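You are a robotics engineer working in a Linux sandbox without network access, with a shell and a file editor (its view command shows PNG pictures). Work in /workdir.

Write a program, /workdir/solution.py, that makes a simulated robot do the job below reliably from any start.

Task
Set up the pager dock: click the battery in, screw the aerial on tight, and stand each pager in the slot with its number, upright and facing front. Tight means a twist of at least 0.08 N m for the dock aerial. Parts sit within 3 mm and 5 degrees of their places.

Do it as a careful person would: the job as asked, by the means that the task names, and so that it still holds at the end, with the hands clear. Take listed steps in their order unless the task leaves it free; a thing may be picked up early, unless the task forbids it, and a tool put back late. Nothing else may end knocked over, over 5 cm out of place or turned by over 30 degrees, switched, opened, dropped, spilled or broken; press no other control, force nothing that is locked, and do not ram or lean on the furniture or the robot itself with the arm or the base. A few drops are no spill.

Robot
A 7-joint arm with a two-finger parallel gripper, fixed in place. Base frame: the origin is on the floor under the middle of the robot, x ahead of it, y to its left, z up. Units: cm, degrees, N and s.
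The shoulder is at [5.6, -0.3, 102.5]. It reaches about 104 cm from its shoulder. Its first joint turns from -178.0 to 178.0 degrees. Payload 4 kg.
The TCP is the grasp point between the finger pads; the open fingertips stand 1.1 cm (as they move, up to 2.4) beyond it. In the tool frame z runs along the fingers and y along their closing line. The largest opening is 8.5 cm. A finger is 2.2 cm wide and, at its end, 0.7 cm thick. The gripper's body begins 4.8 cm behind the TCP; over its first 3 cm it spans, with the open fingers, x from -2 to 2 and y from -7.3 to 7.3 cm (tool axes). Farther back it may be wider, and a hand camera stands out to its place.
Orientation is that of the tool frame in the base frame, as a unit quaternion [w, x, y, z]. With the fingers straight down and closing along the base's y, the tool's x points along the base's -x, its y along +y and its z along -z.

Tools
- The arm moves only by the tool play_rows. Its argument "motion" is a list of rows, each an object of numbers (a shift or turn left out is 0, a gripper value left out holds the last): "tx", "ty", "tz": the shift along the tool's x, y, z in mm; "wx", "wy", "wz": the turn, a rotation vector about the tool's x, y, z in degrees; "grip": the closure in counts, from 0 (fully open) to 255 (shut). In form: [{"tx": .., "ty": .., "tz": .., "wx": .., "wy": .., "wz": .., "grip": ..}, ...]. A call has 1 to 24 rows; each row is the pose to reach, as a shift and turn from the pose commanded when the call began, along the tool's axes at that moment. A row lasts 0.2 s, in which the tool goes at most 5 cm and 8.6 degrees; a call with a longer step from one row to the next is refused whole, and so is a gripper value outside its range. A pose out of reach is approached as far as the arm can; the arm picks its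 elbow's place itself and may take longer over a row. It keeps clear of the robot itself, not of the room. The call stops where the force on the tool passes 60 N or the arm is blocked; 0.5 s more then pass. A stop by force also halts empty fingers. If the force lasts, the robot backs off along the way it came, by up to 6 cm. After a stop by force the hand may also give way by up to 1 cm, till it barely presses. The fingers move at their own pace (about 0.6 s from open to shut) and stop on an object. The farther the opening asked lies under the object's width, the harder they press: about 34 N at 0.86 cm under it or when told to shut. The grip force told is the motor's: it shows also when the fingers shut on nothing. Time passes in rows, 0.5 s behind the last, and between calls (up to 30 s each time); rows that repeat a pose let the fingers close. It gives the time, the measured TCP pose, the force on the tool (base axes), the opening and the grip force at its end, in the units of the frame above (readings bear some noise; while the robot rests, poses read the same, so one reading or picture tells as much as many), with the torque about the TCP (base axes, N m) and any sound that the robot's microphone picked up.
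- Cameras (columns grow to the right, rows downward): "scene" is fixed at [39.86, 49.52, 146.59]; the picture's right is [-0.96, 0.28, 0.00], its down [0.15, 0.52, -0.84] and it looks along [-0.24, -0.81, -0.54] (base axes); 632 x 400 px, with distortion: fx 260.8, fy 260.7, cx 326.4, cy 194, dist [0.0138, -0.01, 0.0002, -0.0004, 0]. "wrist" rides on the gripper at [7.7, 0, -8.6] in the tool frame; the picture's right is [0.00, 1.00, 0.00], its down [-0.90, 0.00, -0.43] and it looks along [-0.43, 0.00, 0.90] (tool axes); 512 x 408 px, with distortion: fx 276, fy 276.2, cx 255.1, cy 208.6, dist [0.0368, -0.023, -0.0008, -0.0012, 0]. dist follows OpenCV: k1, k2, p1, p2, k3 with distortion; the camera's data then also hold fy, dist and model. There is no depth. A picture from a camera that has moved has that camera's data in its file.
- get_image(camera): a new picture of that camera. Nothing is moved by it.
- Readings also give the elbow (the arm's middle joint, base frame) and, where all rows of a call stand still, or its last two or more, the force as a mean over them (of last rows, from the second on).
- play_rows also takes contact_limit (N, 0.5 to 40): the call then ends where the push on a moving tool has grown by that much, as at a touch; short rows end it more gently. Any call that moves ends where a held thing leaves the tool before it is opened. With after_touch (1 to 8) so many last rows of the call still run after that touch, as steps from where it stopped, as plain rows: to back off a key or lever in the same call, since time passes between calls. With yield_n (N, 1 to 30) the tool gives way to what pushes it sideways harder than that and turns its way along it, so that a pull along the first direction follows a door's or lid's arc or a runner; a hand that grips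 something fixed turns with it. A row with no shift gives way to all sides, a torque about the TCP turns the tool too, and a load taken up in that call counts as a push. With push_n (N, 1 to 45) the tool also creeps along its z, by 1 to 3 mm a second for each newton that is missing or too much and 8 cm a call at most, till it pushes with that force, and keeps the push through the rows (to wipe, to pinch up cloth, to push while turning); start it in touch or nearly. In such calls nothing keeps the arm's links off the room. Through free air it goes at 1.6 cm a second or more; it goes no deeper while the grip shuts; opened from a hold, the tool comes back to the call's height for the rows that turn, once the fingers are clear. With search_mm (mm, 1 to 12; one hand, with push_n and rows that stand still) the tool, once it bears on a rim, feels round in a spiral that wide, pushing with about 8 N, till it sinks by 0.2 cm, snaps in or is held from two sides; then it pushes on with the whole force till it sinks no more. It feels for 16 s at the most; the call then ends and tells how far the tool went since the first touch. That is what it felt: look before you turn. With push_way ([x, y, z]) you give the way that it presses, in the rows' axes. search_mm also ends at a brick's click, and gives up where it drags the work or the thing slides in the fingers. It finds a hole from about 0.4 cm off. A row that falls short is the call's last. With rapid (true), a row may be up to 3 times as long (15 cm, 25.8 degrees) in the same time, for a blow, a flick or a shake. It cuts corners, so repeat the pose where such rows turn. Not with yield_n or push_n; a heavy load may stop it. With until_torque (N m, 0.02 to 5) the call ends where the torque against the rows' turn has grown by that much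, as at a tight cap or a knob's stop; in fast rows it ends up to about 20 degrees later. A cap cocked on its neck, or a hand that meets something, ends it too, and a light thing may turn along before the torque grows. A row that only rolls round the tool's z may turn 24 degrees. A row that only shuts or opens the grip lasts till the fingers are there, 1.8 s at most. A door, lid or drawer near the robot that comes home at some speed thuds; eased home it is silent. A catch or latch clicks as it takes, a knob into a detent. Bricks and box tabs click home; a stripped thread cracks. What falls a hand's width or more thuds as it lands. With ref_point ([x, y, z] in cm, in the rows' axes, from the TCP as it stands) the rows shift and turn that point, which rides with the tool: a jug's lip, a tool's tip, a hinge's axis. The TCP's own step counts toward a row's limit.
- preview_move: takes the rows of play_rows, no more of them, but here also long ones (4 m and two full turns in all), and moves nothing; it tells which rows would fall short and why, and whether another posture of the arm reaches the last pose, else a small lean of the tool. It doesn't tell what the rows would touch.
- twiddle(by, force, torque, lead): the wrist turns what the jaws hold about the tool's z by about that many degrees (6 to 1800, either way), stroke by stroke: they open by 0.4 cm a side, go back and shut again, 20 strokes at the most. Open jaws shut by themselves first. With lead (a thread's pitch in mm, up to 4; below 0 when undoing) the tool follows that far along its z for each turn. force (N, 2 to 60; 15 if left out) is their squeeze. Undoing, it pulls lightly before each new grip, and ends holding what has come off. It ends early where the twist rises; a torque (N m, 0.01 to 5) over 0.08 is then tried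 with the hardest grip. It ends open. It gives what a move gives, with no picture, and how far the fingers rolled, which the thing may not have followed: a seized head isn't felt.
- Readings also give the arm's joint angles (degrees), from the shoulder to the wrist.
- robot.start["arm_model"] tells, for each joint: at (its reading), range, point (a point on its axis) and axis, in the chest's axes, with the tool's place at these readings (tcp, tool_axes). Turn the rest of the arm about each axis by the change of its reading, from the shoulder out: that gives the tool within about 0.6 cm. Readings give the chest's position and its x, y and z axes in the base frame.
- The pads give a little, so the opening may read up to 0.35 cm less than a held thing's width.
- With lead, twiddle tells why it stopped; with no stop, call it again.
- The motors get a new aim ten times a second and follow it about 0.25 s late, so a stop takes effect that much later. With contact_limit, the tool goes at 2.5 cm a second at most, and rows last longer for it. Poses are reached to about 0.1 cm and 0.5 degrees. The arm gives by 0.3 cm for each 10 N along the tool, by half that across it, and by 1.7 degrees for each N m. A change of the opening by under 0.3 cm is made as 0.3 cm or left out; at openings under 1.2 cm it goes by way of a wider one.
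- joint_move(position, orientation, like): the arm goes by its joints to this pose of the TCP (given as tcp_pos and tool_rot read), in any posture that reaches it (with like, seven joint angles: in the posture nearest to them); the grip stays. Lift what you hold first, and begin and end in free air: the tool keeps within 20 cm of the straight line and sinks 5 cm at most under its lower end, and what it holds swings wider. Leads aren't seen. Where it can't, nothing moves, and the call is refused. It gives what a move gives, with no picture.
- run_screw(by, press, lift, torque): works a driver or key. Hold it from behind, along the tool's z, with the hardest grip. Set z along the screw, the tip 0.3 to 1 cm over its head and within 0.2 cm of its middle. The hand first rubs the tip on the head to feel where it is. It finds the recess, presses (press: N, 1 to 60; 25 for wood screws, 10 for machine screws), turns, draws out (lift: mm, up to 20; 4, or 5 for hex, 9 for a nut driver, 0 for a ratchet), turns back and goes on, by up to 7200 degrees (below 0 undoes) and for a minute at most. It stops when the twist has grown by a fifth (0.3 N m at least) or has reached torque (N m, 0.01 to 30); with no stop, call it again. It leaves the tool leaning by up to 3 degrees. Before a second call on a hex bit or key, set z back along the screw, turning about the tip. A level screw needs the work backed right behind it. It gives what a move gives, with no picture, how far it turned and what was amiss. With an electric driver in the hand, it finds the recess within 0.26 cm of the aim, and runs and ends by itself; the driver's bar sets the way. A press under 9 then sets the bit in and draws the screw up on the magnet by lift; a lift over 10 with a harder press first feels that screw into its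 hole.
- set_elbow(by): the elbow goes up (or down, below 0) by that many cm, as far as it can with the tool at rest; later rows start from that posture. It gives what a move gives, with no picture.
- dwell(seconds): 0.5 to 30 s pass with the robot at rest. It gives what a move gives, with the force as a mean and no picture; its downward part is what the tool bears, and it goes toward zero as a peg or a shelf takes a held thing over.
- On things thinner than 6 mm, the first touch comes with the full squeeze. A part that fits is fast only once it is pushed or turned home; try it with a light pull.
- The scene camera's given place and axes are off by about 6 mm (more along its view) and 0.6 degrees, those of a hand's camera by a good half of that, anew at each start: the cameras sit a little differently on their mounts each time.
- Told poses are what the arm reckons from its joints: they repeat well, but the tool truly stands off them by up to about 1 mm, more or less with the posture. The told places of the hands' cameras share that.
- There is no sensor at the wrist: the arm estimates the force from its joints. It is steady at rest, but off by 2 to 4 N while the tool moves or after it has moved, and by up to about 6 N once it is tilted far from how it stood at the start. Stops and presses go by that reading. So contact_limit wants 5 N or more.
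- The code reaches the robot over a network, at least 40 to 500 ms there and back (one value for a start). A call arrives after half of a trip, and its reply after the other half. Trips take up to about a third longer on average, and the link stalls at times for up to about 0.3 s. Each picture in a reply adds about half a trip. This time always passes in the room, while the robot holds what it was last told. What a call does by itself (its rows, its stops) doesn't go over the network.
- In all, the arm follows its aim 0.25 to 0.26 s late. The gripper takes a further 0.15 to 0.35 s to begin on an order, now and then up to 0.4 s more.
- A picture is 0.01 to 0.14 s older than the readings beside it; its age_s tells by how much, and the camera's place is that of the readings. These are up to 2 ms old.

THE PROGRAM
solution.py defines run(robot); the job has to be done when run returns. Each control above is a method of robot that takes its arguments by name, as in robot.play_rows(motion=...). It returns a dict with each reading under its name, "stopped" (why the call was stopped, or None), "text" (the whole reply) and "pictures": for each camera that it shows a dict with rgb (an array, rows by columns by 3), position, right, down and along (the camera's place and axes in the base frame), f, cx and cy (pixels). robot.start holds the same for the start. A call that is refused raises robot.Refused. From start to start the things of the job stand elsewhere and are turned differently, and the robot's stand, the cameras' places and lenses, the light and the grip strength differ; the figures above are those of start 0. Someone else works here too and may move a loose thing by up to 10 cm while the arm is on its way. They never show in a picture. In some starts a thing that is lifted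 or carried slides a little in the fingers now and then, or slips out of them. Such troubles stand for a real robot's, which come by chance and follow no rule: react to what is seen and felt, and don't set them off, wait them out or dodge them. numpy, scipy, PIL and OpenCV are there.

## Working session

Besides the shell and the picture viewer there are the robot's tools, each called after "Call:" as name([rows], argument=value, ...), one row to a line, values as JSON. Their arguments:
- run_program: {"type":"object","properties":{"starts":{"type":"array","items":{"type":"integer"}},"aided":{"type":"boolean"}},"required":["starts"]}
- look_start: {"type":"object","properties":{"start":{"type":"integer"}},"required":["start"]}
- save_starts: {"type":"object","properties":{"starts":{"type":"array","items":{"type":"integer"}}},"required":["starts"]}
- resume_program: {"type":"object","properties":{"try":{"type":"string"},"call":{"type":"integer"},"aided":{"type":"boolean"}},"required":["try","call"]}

Start 0 reads:
t: 0.0
tcp_pos: [25.46, -27.71, 116.36]
tool_rot: [0.0, 0.0, 1.0, 0.0]
wrist_force: [0.0, 0.0, 0.0]
torque: [0.0, 0.0, 0.0]
width: 8.51
gripper_force: 0.1
joint angles: [-53.9, 3.4, 1.3, 81.4, -0.1, 95.2, -124.8]
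elbow: [7.12, -2.39, 144.48]
chest position: [-0.0, 0.0, 102.48]
chest axes: [[1.0, -0.0004, 0.0], [0.0004, 1.0, 0.0], [0.0, 0.0, 1.0]]
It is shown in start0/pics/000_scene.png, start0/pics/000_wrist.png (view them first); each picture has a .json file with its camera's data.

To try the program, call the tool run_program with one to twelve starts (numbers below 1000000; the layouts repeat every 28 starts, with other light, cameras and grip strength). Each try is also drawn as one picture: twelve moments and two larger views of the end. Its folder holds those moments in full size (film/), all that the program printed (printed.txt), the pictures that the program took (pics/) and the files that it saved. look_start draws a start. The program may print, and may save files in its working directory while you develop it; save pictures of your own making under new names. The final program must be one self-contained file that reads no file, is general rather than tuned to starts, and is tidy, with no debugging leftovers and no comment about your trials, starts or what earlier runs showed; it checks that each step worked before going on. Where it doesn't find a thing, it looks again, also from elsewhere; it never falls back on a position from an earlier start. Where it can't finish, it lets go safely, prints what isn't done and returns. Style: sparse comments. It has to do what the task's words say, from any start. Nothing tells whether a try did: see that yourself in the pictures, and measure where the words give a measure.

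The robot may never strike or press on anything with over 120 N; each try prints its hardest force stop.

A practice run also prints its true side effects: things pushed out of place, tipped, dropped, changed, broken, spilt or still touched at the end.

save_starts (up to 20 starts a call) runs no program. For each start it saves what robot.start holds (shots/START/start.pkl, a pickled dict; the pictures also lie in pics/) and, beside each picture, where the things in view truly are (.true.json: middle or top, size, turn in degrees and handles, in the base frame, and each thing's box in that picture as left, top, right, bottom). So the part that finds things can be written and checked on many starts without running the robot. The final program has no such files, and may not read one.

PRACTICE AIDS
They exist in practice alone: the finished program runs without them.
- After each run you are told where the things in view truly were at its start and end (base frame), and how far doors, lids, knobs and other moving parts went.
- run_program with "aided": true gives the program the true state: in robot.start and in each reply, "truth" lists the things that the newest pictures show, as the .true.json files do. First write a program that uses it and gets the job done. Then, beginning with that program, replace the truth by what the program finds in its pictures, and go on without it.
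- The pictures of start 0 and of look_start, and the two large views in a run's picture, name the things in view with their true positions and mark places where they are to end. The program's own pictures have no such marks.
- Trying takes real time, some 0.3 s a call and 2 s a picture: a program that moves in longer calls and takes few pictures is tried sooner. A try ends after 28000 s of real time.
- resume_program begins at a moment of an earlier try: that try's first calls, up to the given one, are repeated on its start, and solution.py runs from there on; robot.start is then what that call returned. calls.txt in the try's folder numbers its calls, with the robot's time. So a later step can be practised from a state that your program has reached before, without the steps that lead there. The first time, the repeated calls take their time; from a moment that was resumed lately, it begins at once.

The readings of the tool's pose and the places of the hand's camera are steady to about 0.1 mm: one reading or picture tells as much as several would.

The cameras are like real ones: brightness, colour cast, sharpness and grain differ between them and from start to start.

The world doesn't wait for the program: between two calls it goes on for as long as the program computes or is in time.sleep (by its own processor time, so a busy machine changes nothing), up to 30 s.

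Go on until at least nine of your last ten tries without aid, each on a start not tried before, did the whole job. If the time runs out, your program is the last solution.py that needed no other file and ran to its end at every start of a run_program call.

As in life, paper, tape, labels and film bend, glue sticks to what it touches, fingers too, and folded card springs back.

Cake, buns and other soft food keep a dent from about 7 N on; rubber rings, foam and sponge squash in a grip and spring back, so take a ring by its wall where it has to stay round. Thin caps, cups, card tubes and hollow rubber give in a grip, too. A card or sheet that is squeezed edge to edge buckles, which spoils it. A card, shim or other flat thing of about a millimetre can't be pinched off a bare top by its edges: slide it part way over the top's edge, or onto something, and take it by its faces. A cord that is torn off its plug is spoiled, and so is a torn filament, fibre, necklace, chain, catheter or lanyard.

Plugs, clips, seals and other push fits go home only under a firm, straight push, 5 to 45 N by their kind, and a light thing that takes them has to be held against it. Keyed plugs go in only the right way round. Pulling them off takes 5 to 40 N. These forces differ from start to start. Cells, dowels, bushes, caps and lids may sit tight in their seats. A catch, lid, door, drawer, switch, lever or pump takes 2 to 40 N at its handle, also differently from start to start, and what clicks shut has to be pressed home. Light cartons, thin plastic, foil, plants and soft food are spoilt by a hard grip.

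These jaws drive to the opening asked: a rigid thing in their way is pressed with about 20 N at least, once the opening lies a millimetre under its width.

```bash
cd /workdir; ls -laR . | head -50; cat start0/pics/*.json; nproc; free -g; python3 -c "import cv2, scipy, numpy, sys; print(cv2.__version__, scipy.__version__, numpy.__version__, sys.version)"
```

```text
.:
total 16
drwxr-xr-x  4 agent agent 4096 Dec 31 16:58 .
drwxr-xr-x 22 root  root  4096 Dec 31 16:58 ..
drwxr-xr-x  2 agent agent 4096 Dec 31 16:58 pics
drwxr-xr-x  3 agent agent 4096 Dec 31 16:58 start0

./pics:
total 8
drwxr-xr-x 2 agent agent 4096 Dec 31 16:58 .
drwxr-xr-x 4 agent agent 4096 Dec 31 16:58 ..

./start0:
total 12
drwxr-xr-x 3 agent agent 4096 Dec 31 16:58 .
drwxr-xr-x 4 agent agent 4096 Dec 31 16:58 ..
drwxr-xr-x 2 agent agent 4096 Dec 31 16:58 pics

./start0/pics:
total 660
drwxr-xr-x 2 agent agent   4096 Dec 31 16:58 .
drwxr-xr-x 3 agent agent   4096 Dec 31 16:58 ..
-rw-r--r-- 1 agent agent    271 Jan  1  1970 000_scene.json
-rw-r--r-- 1 agent agent 373612 Jan  1  1970 000_scene.png
-rw-r--r-- 1 agent agent    274 Jan  1  1970 000_wrist.json
-rw-r--r-- 1 agent agent 282343 Jan  1  1970 000_wrist.png
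{"position": [39.86, 49.52, 146.59], "right": [-0.9595, 0.2817, 0.0], "down": [0.1522, 0.5184, -0.8415], "along": [-0.237, -0.8074, -0.5403], "f": 260.8, "cx": 326.4, "cy": 194.0, "fy": 260.7, "dist": [0.0138, -0.01, 0.0002, -0.0004, 0], "model": "radial", "age_s": 0.03}{"position": [17.77, -27.72, 125.05], "right": [0.0004, 1.0, -0.0017], "down": [0.9025, 0.0004, 0.4307], "along": [0.4307, -0.0016, -0.9025], "f": 276.0, "cx": 255.1, "cy": 208.6, "fy": 276.2, "dist": [0.0368, -0.023, -0.0008, -0.0012, 0], "model": "radial", "age_s": 0.039}2
               total        used        free      shared  buff/cache   available
Mem:               3           0           3           0           0           3
Swap:              0           0           0
4.12.0 1.16.1 2.3.5 3.13.15 (main, Aug  5 2026, 12:25:43) [GCC 15.3.0]
```

View /workdir/start0/pics/000_scene.png

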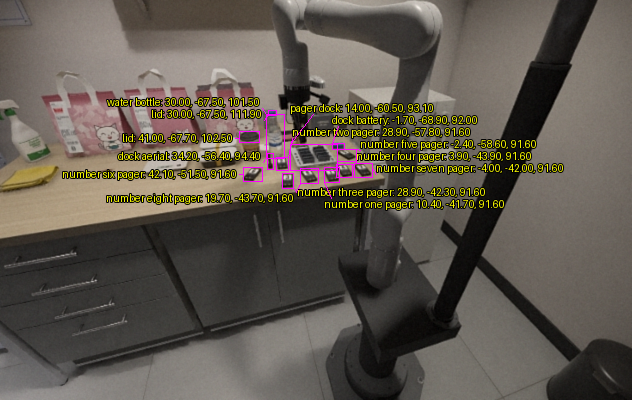

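View /workdir/start0/pics/000_wrist.png

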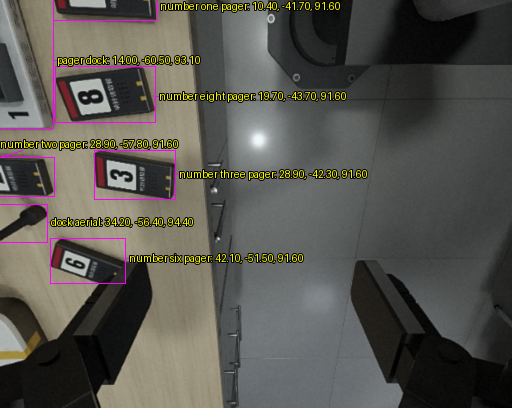

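Call:
save_starts(starts=[0,1,2,3,4,5,6,7,8,9,10,11,12,13])

```text
shots/0: start.pkl, pics/000_scene.true.json, pics/000_wrist.true.json
shots/1: start.pkl, pics/000_scene.true.json, pics/000_wrist.true.json
shots/2: start.pkl, pics/000_scene.true.json, pics/000_wrist.true.json
shots/3: start.pkl, pics/000_scene.true.json, pics/000_wrist.true.json
shots/4: start.pkl, pics/000_scene.true.json, pics/000_wrist.true.json
shots/5: start.pkl, pics/000_scene.true.json, pics/000_wrist.true.json
shots/6: start.pkl, pics/000_scene.true.json, pics/000_wrist.true.json
shots/7: start.pkl, pics/000_scene.true.json, pics/000_wrist.true.json
shots/8: start.pkl, pics/000_scene.true.json, pics/000_wrist.true.json
shots/9: start.pkl, pics/000_scene.true.json, pics/000_wrist.true.json
shots/10: start.pkl, pics/000_scene.true.json, pics/000_wrist.true.json
shots/11: start.pkl, pics/000_scene.true.json, pics/000_wrist.true.json
shots/12: start.pkl, pics/000_scene.true.json, pics/000_wrist.true.json
shots/13: start.pkl, pics/000_scene.true.json, pics/000_wrist.true.json
```

Call:
look_start(start=1)

```text
t: 0.0
tcp_pos: [16.99, -33.48, 118.25]
tool_rot: [-0.001, -0.001, 1.0, 0.0]
wrist_force: [0.0, 0.0, 0.0]
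torque: [0.0, 0.0, 0.0]
width: 8.51
gripper_force: 0.1
joint angles: [-48.5, 5.5, 27.1, 76.1, -2.5, 99.0, -104.8]
elbow: [8.4, -3.61, 144.29]
chest position: [0.0, -0.01, 102.48]
chest axes: [[1.0, 0.0002, 0.0], [-0.0002, 1.0, 0.0], [0.0, 0.0, 1.0]]
pictures: runs/002_start1/pics/000_scene.png, runs/002_start1/pics/000_wrist.png
```

```bash
cd /workdir; cat shots/0/pics/000_scene.true.json | python3 -m json.tool --compact | head -c 6000; echo; python3 -c "
import pickle
d=pickle.load(open('shots/0/start.pkl','rb'))
for k,v in d.items():
    if k=='pictures':
        for c,p in v.items(): print(c,{a:(b if a!='rgb' else b.shape) for a,b in p.items()})
    else: print(k,repr(v))
"
```

```text
{"time_s":0.0,"things":[{"name":"number six pager","centre":[42.1,-51.5,91.6],"size":[4.5,1.5,9.2],"yaw":153.0,"tilt":90,"foot_top_z":[90.9,92.4],"box":[243,167,262,181]},{"name":"number three pager","centre":[28.9,-42.3,91.6],"size":[4.5,1.5,9.2],"yaw":170.0,"tilt":90,"foot_top_z":[90.9,92.4],"box":[282,173,293,188]},{"name":"number eight pager","centre":[19.7,-43.7,91.6],"size":[4.5,1.5,9.2],"yaw":-173.0,"tilt":90,"foot_top_z":[90.9,92.4],"box":[300,168,318,183]},{"name":"number one pager","centre":[10.4,-41.7,91.6],"size":[4.5,1.5,9.2],"yaw":178.0,"tilt":90,"foot_top_z":[90.9,92.4],"box":[324,167,339,182]},{"name":"number four pager","centre":[3.9,-43.9,91.6],"size":[4.5,1.5,9.2],"yaw":179.0,"tilt":90,"foot_top_z":[90.9,92.4],"box":[336,164,352,177]},{"name":"number seven pager","centre":[-4.0,-42.0,91.6],"size":[4.5,1.5,9.2],"yaw":-180.0,"tilt":90,"foot_top_z":[90.9,92.4],"box":[354,163,372,177]},{"name":"number two pager","centre":[28.9,-57.8,91.6],"size":[4.5,1.5,9.2],"yaw":177.0,"tilt":90,"foot_top_z":[90.9,92.4],"box":[276,157,288,170]},{"name":"number five pager","centre":[-2.4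,-58.6,91.6],"size":[4.5,1.5,9.2],"yaw":-161.0,"tilt":90,"foot_top_z":[90.9,92.4],"box":[337,149,356,161]},{"name":"dock battery","centre":[-1.7,-68.9,92.0],"size":[5.5,3.5,2.2],"yaw":171.0,"tilt":0,"foot_top_z":[90.9,93.1],"box":[332,143,344,149]},{"name":"dock aerial","centre":[34.2,-56.4,94.4],"size":[2.2,2.2,7.0],"yaw":175.0,"tilt":0,"foot_top_z":[90.9,97.9],"box":[267,153,273,169]},{"name":"lid","centre":[30.0,-67.5,111.9],"size":[3.2,3.2,1.3],"yaw":180.0,"tilt":0,"foot_top_z":[111.2,112.5],"box":[268,110,276,115]},{"name":"pager dock","centre":[14.0,-60.5,93.1],"size":[18.0,20.0,4.4],"yaw":180.0,"tilt":0,"foot_top_z":[90.9,95.3],"box":[290,144,337,170]},{"name":"water bottle","centre":[30.0,-67.5,101.5],"size":[6.4,6.4,21.3],"yaw":180.0,"tilt":0,"foot_top_z":[90.9,112.2],"box":[266,114,284,158]},{"name":"lid","centre":[41.0,-67.7,102.5],"size":[9.5,9.7,1.6],"yaw":180.0,"tilt":0,"foot_top_z":[101.6,103.3],"handles":[[41.0,-72.2,102.1]],"box":[239,131,259,142]}]}

stopped None
text 't: 0.0\ntcp_pos: [25.46, -27.71, 116.36]\ntool_rot: [0.0, 0.0, 1.0, 0.0]\nwrist_force: [0.0, 0.0, 0.0]\ntorque: [0.0, 0.0, 0.0]\nwidth: 8.51\ngripper_force: 0.1\njoint angles: [-53.9, 3.4, 1.3, 81.4, -0.1, 95.2, -124.8]\nelbow: [7.12, -2.39, 144.48]\nchest position: [-0.0, 0.0, 102.48]\nchest axes: [[1.0, -0.0004, 0.0], [0.0004, 1.0, 0.0], [0.0, 0.0, 1.0]]'
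t 0.0
tcp_pos [25.46, -27.71, 116.36]
tool_rot [0.0, 0.0, 1.0, 0.0]
wrist_force [0.0, 0.0, 0.0]
torque [0.0, 0.0, 0.0]
width 8.51
gripper_force 0.1
joint angles [-53.9, 3.4, 1.3, 81.4, -0.1, 95.2, -124.8]
elbow [7.12, -2.39, 144.48]
chest position [-0.0, 0.0, 102.48]
chest axes [[1.0, -0.0004, 0.0], [0.0004, 1.0, 0.0], [0.0, 0.0, 1.0]]
scene {'position': array([ 39.86,  49.52, 146.59]), 'right': array([-0.9595,  0.2817,  0.    ]), 'down': array([ 0.1522,  0.5184, -0.8415]), 'along': array([-0.237 , -0.8074, -0.5403]), 'f': 260.8, 'cx': 326.4, 'cy': 194.0, 'fy': 260.7, 'dist': array([ 0.0138, -0.01  ,  0.0002, -0.0004,  0.    ]), 'model': 'radial', 'age_s': 0.03, 'rgb': (400, 632, 3)}
wrist {'position': array([ 17.77, -27.72, 125.05]), 'right': array([ 4.0e-04,  1.0e+00, -1.7e-03]), 'down': array([9.025e-01, 4.000e-04, 4.307e-01]), 'along': array([ 0.4307, -0.0016, -0.9025]), 'f': 276.0, 'cx': 255.1, 'cy': 208.6, 'fy': 276.2, 'dist': array([ 0.0368, -0.023 , -0.0008, -0.0012,  0.    ]), 'model': 'radial', 'age_s': 0.039, 'rgb': (408, 512, 3)}
arm_model {'at': [-53.93, 3.43, 1.34, 81.41, -0.09, 95.16, -124.76], 'range': [[-175.0, 175.0], [-126.0, 126.0], [-175.0, 175.0], [2.0, 145.0], [-175.0, 175.0], [-117.0, 117.0], [-175.0, 175.0]], 'point': [[6.0, 0.0, -12.84], [5.57, -0.32, 0.0], [5.79, -1.71, 21.0], [7.06, -2.36, 42.0], [19.41, -19.06, 43.87], [25.43, -27.72, 44.83], [25.45, -27.71, 28.08]], 'axis': [[0.0, 0.0, 1.0], [0.8083, 0.5887, 0.0], [-0.0352, 0.0483, -0.9982], [0.8219, 0.5697, -0.0014], [-0.5675, 0.8185, -0.09], [0.8218, 0.5698, 0.0001], [-0.0002, 0.0, 1.0]], 'slides': [False, False, False, False, False, False, False], 'tcp': [25.45, -27.71, 13.88], 'tool_axes': [[-1.0, 0.0004, -0.0002], [0.0004, 1.0, 0.0], [0.0002, 0.0, -1.0]]}
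```

View /workdir/runs/002_start1/pics/000_scene.png

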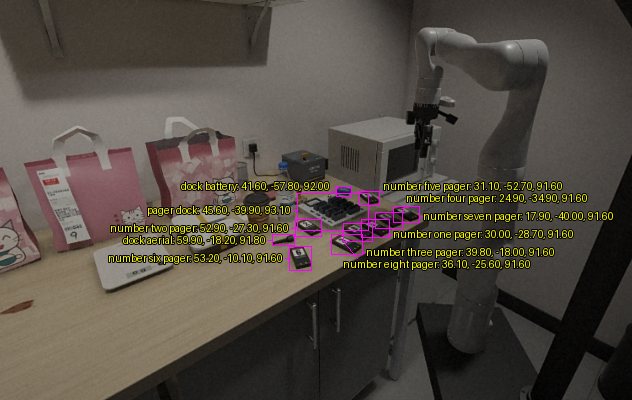

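View /workdir/runs/002_start1/pics/000_wrist.png

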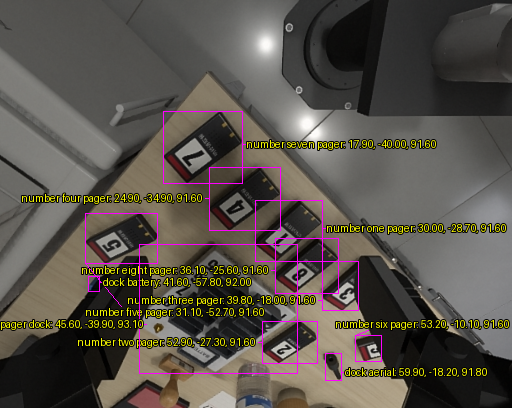

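Call:
save_starts(starts=[14,15,16,17,18,19,20,21,22,23,24,25,26,27])

```text
shots/14: start.pkl, pics/000_scene.true.json, pics/000_wrist.true.json
shots/15: start.pkl, pics/000_scene.true.json, pics/000_wrist.true.json
shots/16: start.pkl, pics/000_scene.true.json, pics/000_wrist.true.json
shots/17: start.pkl, pics/000_scene.true.json, pics/000_wrist.true.json
shots/18: start.pkl, pics/000_scene.true.json, pics/000_wrist.true.json
shots/19: start.pkl, pics/000_scene.true.json, pics/000_wrist.true.json
shots/20: start.pkl, pics/000_scene.true.json, pics/000_wrist.true.json
shots/21: start.pkl, pics/000_scene.true.json, pics/000_wrist.true.json
shots/22: start.pkl, pics/000_scene.true.json, pics/000_wrist.true.json
shots/23: start.pkl, pics/000_scene.true.json, pics/000_wrist.true.json
shots/24: start.pkl, pics/000_scene.true.json, pics/000_wrist.true.json
shots/25: start.pkl, pics/000_scene.true.json, pics/000_wrist.true.json
shots/26: start.pkl, pics/000_scene.true.json, pics/000_wrist.true.json
shots/27: start.pkl, pics/000_scene.true.json, pics/000_wrist.true.json
```

```bash
cd /workdir; cat > tab.py <<'E'
import json,pickle,numpy as np
for s in range(28):
    th={}
    for c in ('scene','wrist'):
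        for t in json.load(open(f'shots/{s}/pics/000_{c}.true.json'))['things']:
            th[(t['name'],tuple(t['centre']))]=t
    d=pickle.load(open(f'shots/{s}/start.pkl','rb'))
    dock=[t for t in th.values() if t['name']=='pager dock'][0]
    a=np.radians(dock['yaw']);R=np.array([[np.cos(a),np.sin(a)],[-np.sin(a),np.cos(a)]])
    print('==',s,'dock',dock['centre'],dock['size'],dock['yaw'],'tcp',d['tcp_pos'],'cam',d['pictures']['scene']['position'],'sh',np.round(R@(np.array([5.6,0])-dock['centre'][:2]),0))
    o=[]
    for t in th.values():
        if t is dock: continue
        p=R@(np.array(t['centre'][:2])-dock['centre'][:2])
        nm=t['name'].replace('number ','').replace(' pager','')
        y=(t['yaw']-dock['yaw']+180)%360-180
        o.append(f"{nm}({p[0]:.0f},{p[1]:.0f},z{t['foot_top_z'][1]-dock['foot_top_z'][0]:.1f},y{y:.0f},t{t['tilt']})")
    print('  ',' '.join(o))
E
python3 tab.py
```

```text
== 0 dock [14.0, -60.5, 93.1] [18.0, 20.0, 4.4] 180.0 tcp [25.46, -27.71, 116.36] cam [ 39.86  49.52 146.59] sh [  8. -60.]
   six(-28,-9,z1.5,y-27,t90) three(-15,-18,z1.5,y-10,t90) eight(-6,-17,z1.5,y7,t90) one(4,-19,z1.5,y-2,t90) four(10,-17,z1.5,y-1,t90) seven(18,-18,z1.5,y0,t90) two(-15,-3,z1.5,y-3,t90) five(16,-2,z1.5,y19,t90) dock battery(16,8,z2.2,y-9,t0) dock aerial(-20,-4,z7.0,y-5,t0) lid(-16,7,z21.6,y0,t0) water bottle(-16,7,z21.3,y0,t0) lid(-27,7,z12.4,y0,t0)
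== 1 dock [45.6, -39.9, 93.1] [18.0, 20.0, 4.4] -135.0 tcp [16.99, -33.48, 118.25] cam [ 40.05  64.47 146.65] sh [  0. -56.]
   six(-26,-16,z1.5,y-21,t90) three(-11,-20,z1.5,y7,t90) eight(-3,-17,z1.5,y3,t90) one(3,-19,z1.5,y2,t90) four(11,-18,z1.5,y-6,t90) seven(20,-20,z1.5,y-9,t90) two(-14,-4,z1.5,y-1,t90) five(19,-1,z1.5,y-18,t90) dock battery(15,10,z2.2,y116,t0) dock aerial(-25,-5,z2.6,y-152,t97)
== 2 dock [14.0, -65.5, 93.1] [18.0, 20.0, 4.4] 180.0 tcp [-5.17, -37.28, 113.31] cam [ 21.84 -64.88 162.35] sh [  8. -66.]
   six(-23,-17,z1.5,y-28,t90) three(-11,-18,z1.5,y-2,t90) eight(-4,-18,z1.5,y-1,t90) one(3,-20,z1.5,y5,t90) four(9,-17,z1.5,y-2,t90) seven(17,-17,z1.5,y13,t90) two(-16,-4,z1.5,y-5,t90) five(17,1,z1.5,y-20,t90) dock battery(15,13,z2.2,y-30,t0) dock aerial(-23,-5,z7.0,y27,t0)
== 3 dock [49.2, -36.4, 93.1] [18.0, 20.0, 4.4] -135.0 tcp [44.75, -6.66, 113.36] cam [  5.14  64.45 146.75] sh [  5. -57.]
   six(-26,-13,z1.5,y-12,t90) three(-15,-19,z1.5,y3,t90) eight(-7,-20,z1.5,y-9,t90) one(2,-19,z1.5,y-4,t90) four(10,-20,z1.5,y3,t90) seven(17,-17,z1.5,y10,t90) two(-14,-7,z1.5,y9,t90) five(15,-5,z1.5,y0,t90) dock battery(18,4,z2.2,y7,t0) dock aerial(-23,-2,z7.0,y5,t0) lid(-16,7,z21.6,y0,t0) water bottle(-16,7,z21.3,y0,t0) lid(-27,7,z12.4,y0,t0) takeaway cup(-27,7,z11.2,y0,t0) taped box of rice(-42,7,z5.1,y3,t0)Traceback (most recent call last):
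  File "/workdir/tab.py", line 8, in <module>
    dock=[t for t in th.values() if t['name']=='pager dock'][0]
         ~~~~~~~~~~~~~~~~~~~~~~~~~~~~~~~~~~~~~~~~~~~~~~~~~~~^^^
IndexError: list index out of range
```

```bash
cd /workdir; cat > tab.py <<'E'
import json,pickle,numpy as np,sys
for s in range(4,28):
    th={}
    for c in ('scene','wrist'):
        for t in json.load(open(f'shots/{s}/pics/000_{c}.true.json'))['things']:
            th[(t['name'],tuple(t['centre']))]=t
    d=pickle.load(open(f'shots/{s}/start.pkl','rb'))
    dock=[t for t in th.values() if t['name']=='pager dock']
    if not dock:
        print('==',s,'NO DOCK',d['tcp_pos'],d['pictures']['scene']['position'],[(t['name'],t['centre']) for t in th.values()]);continue
    dock=dock[0]
    a=np.radians(dock['yaw']);R=np.array([[np.cos(a),np.sin(a)],[-np.sin(a),np.cos(a)]])
    print('==',s,'dock',dock['centre'],dock['yaw'],'tcp',d['tcp_pos'],'cam',d['pictures']['scene']['position'],'sh',np.round(R@(np.array([5.6,0])-dock['centre'][:2]),0), d['chest position'][2])
    o=[]
    for t in th.values():
        if t is dock: continue
        p=R@(np.array(t['centre'][:2])-dock['centre'][:2])
        nm=t['name'].replace('number ','').replace(' pager','').replace('dock ','')
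        y=(t['yaw']-dock['yaw']+180)%360-180
        if 'pager' in t['name']: o.append(f"{nm}({p[0]:.0f},{p[1]:.0f},y{y:.0f}{'' if t['tilt']==90 else ',t%d'%t['tilt']})")
        else: o.append(f"{nm}({p[0]:.0f},{p[1]:.0f},z{t['foot_top_z'][1]-dock['foot_top_z'][0]:.1f},y{y:.0f},t{t['tilt']})")
    print('  ',' '.join(o))
E
python3 tab.py
```

```text
== 4 NO DOCK [34.83, -14.26, 118.37] [  5.05 -49.84 162.34] [('number six pager', [44.8, -43.5, 91.6]), ('number three pager', [36.1, -43.7, 91.6]), ('number eight pager', [28.2, -43.3, 91.6]), ('number one pager', [20.6, -42.5, 91.6]), ('number four pager', [13.8, -42.6, 91.6]), ('number seven pager', [3.6, -41.5, 91.6]), ('number two pager', [38.8, -55.6, 91.6]), ('number five pager', [7.8, -64.1, 91.6]), ('dock battery', [16.6, -77.8, 92.0]), ('dock aerial', [48.4, -52.2, 94.4])]
== 5 dock [19.0, -60.5, 93.1] -180.0 tcp [2.52, -37.56, 113.34] cam [ 39.65  49.59 146.69] sh [ 13. -60.] 102.52
   six(-30,-6,y2) three(-13,-19,y-9) eight(-5,-17,y9) one(3,-19,y-7) four(11,-19,y9) seven(20,-17,y6) two(-14,-2,y4) five(20,-2,y-9) battery(12,14,z2.2,y-4,t0) aerial(-20,-8,z7.0,y-13,t0) lid(-16,7,z21.6,y0,t0)
== 6 dock [45.6, -39.9, 93.1] -135.0 tcp [35.93, -11.2, 115.48] cam [  5.33 -49.83 146.44] sh [  0. -56.] 102.46
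   six(-26,-16,y-28) three(-11,-18,y2) eight(-4,-17,y6) one(3,-17,y0) four(11,-19,y-4) seven(21,-18,y-3) two(-14,-6,y2) five(19,-5,y12) battery(19,4,z2.2,y7,t0) aerial(-24,-7,z2.6,y-41,t97) lid(-16,7,z21.6,y0,t0) water bottle(-16,7,z21.3,y0,t0) lid(-27,7,z12.4,y0,t0) takeaway cup(-27,7,z11.2,y0,t0)
== 7 dock [52.7, -32.9, 93.1] -135.0 tcp [36.09, -22.45, 116.31] cam [ 21.91 -64.7  146.4 ] sh [ 10. -57.] 102.48
   six(-31,-8,y-16) three(-16,-19,y5) eight(-7,-18,y-31) one(3,-19,y3) four(11,-19,y8) seven(18,-20,y-12) two(-14,-4,y0) five(14,-7,y1) battery(16,11,z2.2,y5,t0) aerial(-22,-7,z2.6,y-125,t97) water bottle(-16,7,z21.3,y0,t0) rubber stamp(-4,15,z7.8,y0,t0) lid(-27,7,z12.4,y0,t0)
== 8 dock [19.0, -60.5, 93.1] 180.0 tcp [23.61, -29.3, 113.25] cam [ 39.88 -49.86 162.34] sh [ 13. -60.] 102.49
   six(-27,-5,y11) three(-17,-20,y2) eight(-8,-19,y-16) one(3,-17,y3) four(9,-17,y-3) seven(19,-17,y-17) two(-16,-6,y3) five(14,-5,y-5) battery(17,5,z2.2,y25,t0) aerial(-21,-5,z7.0,y0,t0) lid(-16,7,z21.6,y0,t0) water bottle(-16,7,z21.3,y0,t0)
== 9 dock [19.0, -60.5, 93.1] 180.0 tcp [11.24, -35.92, 113.34] cam [ 39.67  64.54 146.72] sh [ 13. -60.] 102.48
   six(-23,-18,y19) three(-13,-18,y-17) eight(-4,-20,y-10) one(3,-18,y2) four(10,-18,y3) seven(20,-18,y1) two(-14,-6,y13) five(16,-6,y-24) battery(16,11,z2.2,y24,t0) aerial(-23,-4,z7.0,y-19,t0) lid(-16,7,z21.6,y0,t0) water bottle(-16,7,z21.3,y0,t0)
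== 10 NO DOCK [13.08, 35.23, 120.13] [ 39.97  49.92 162.32] [('number six pager', [33.4, 54.2, 91.6]), ('number three pager', [31.5, 45.8, 91.6]), ('number eight pager', [32.3, 34.0, 91.6]), ('number one pager', [31.2, 26.2, 91.6]), ('number four pager', [30.9, 17.3, 91.6]), ('number seven pager', [30.6, 9.9, 91.6]), ('number two pager', [47.5, 44.9, 91.6]), ('number five pager', [48.9, 11.0, 91.6]), ('dock battery', [67.7, 17.4, 92.0]), ('dock aerial', [45.1, 53.2, 94.4])]
== 11 NO DOCK [43.31, 15.49, 116.85] [  5.37 -49.89 162.46] [('number six pager', [55.6, -0.5, 91.6]), ('number three pager', [45.4, -7.4, 91.6]), ('number eight pager', [39.3, -12.4, 91.6]), ('number one pager', [32.8, -18.0, 91.6]), ('number four pager', [29.0, -25.2, 91.6]), ('number seven pager', [23.3, -30.1, 91.6]), ('number two pager', [55.0, -14.3, 91.6]), ('number five pager', [32.6, -37.5, 91.6]), ('dock battery', [40.9, -43.4, 92.0]), ('dock aerial', [65.2, -11.0, 94.4]), ('lid', [65.4, -23.0, 111.9])]
== 12 NO DOCK [37.58, 2.37, 120.97] [  5.15 -49.64 146.46] [('number six pager', [56.0, -11.6, 91.6]), ('number three pager', [39.9, -13.6, 91.6]), ('number eight pager', [33.9, -18.0, 91.6]), ('number one pager', [28.4, -25.6, 91.6]), ('number four pager', [20.6, -30.3, 91.6]), ('number seven pager', [16.2, -38.5, 91.6]), ('number two pager', [50.4, -23.2, 91.6]), ('number five pager', [26.5, -46.8, 91.6]), ('dock battery', [40.0, -53.8, 92.0]), ('dock aerial', [46.5, -11.2, 94.4]), ('lid', [58.3, -30.0, 111.9]), ('lid', [66.2, -22.4, 102.5]), ('water bottle', [58.3, -30.0, 101.5])]
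== 13 dock [49.2, -36.4, 93.1] -135.0 tcp [25.17, -27.99, 121.54] cam [ 39.79  49.57 146.57] sh [  5. -57.] 102.48
   six(-25,-19,y16) three(-13,-20,y4) eight(-3,-18,y-2) one(3,-17,y-5) four(10,-18,y3) seven(20,-19,y-5) two(-14,-4,y10) five(16,-0,y22) battery(17,10,z2.2,y158,t0) aerial(-24,-10,z7.0,y-4,t0) lid(-16,7,z21.6,y0,t0)
== 14 dock [19.0, -55.5, 93.1] 180.0 tcp [18.99, -32.5, 117.46] cam [  5.09 -64.7  146.4 ] sh [ 13. -56.] 102.48
   six(-24,-17,y-13) three(-12,-20,y-4) eight(-5,-19,y-2) one(2,-20,y0) four(9,-19,y-2) seven(18,-19,y11) two(-14,-7,y9) five(16,-2,y-8) battery(16,8,z2.2,y6,t0) aerial(-26,-4,z2.6,y-97,t97) lid(-16,7,z21.6,y0,t0) water bottle(-16,7,z21.3,y0,t0) lid(-27,7,z12.4,y0,t0)
== 15 dock [49.1, -36.4, 93.1] -135.0 tcp [18.23, -32.94, 115.81] cam [ 40.07 -64.64 162.44] sh [  5. -56.] 102.48
   six(-29,-9,y9) three(-15,-19,y-10) eight(-5,-19,y-17) one(2,-17,y3) four(11,-17,y-1) seven(18,-20,y10) two(-14,-7,y10) five(18,-6,y4) battery(19,4,z2.2,y-18,t0) aerial(-23,-4,z7.0,y-28,t0)
== 16 dock [49.2, -36.4, 93.1] -135.0 tcp [41.28, -20.23, 113.32] cam [  5.08  64.52 146.58] sh [  5. -57.] 102.48
   six(-24,-13,y-21) three(-13,-19,y14) eight(-5,-17,y4) one(2,-18,y-1) four(10,-19,y1) seven(19,-17,y-3) two(-13,-7,y0) five(17,-5,y-5) battery(18,4,z2.2,y-84,t0) aerial(-26,-4,z7.0,y-9,t0) lid(-16,7,z21.6,y0,t0) water bottle(-16,7,z21.3,y0,t0) lid(-27,7,z12.4,y0,t0) takeaway cup(-27,7,z11.2,y0,t0) rubber stamp(-4,15,z7.8,y0,t0)
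== 17 NO DOCK [37.39, 4.41, 113.33] [ 40.19 -64.77 162.39] [('number six pager', [53.8, -14.5, 91.6]), ('number three pager', [43.3, -21.4, 91.6]), ('number eight pager', [40.6, -28.2, 91.6]), ('number one pager', [34.5, -31.9, 91.6]), ('number four pager', [29.7, -36.4, 91.6]), ('number seven pager', [23.8, -44.1, 91.6]), ('number two pager', [53.7, -29.1, 91.6]), ('number five pager', [38.9, -52.8, 91.6]), ('dock battery', [43.9, -60.9, 92.0]), ('dock aerial', [61.2, -22.8, 94.4])]
== 18 NO DOCK [37.51, 3.1, 120.24] [  5.38 -64.7  146.58] [('number six pager', [53.8, -11.3, 91.6]), ('number three pager', [48.3, -17.0, 91.6]), ('number eight pager', [44.4, -25.3, 91.6]), ('number one pager', [37.6, -28.4, 91.6]), ('number four pager', [32.0, -33.7, 91.6]), ('number seven pager', [26.8, -40.5, 91.6]), ('number two pager', [60.7, -26.8, 91.6]), ('number five pager', [39.6, -47.0, 91.6]), ('dock battery', [43.9, -55.9, 92.0]), ('dock aerial', [62.2, -18.8, 91.8])]
== 19 dock [19.0, -60.5, 93.1] 180.0 tcp [-11.29, -35.91, 113.3] cam [ 39.77 -64.81 162.39] sh [ 13. -60.] 102.47Traceback (most recent call last):
  File "/workdir/tab.py", line 19, in <module>
    y=(t['yaw']-dock['yaw']+180)%360-180
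       ~^^^^^^^
KeyError: 'yaw'
```

```bash
cd /workdir; python3 -c "
from PIL import Image
for c,w,h in (('scene',474,300),('wrist',384,306)):
  for k in range(2):
    im=Image.new('RGB',(w*4,h*4))
    for i in range(14):
        im.paste(Image.open(f'shots/{k*14+i}/pics/000_{c}.png').resize((w,h)),((i%4)*w,(i//4)*h))
    im.save(f'/tmp/m_{c}{k}.png')
"
```

```text
(no output)
```

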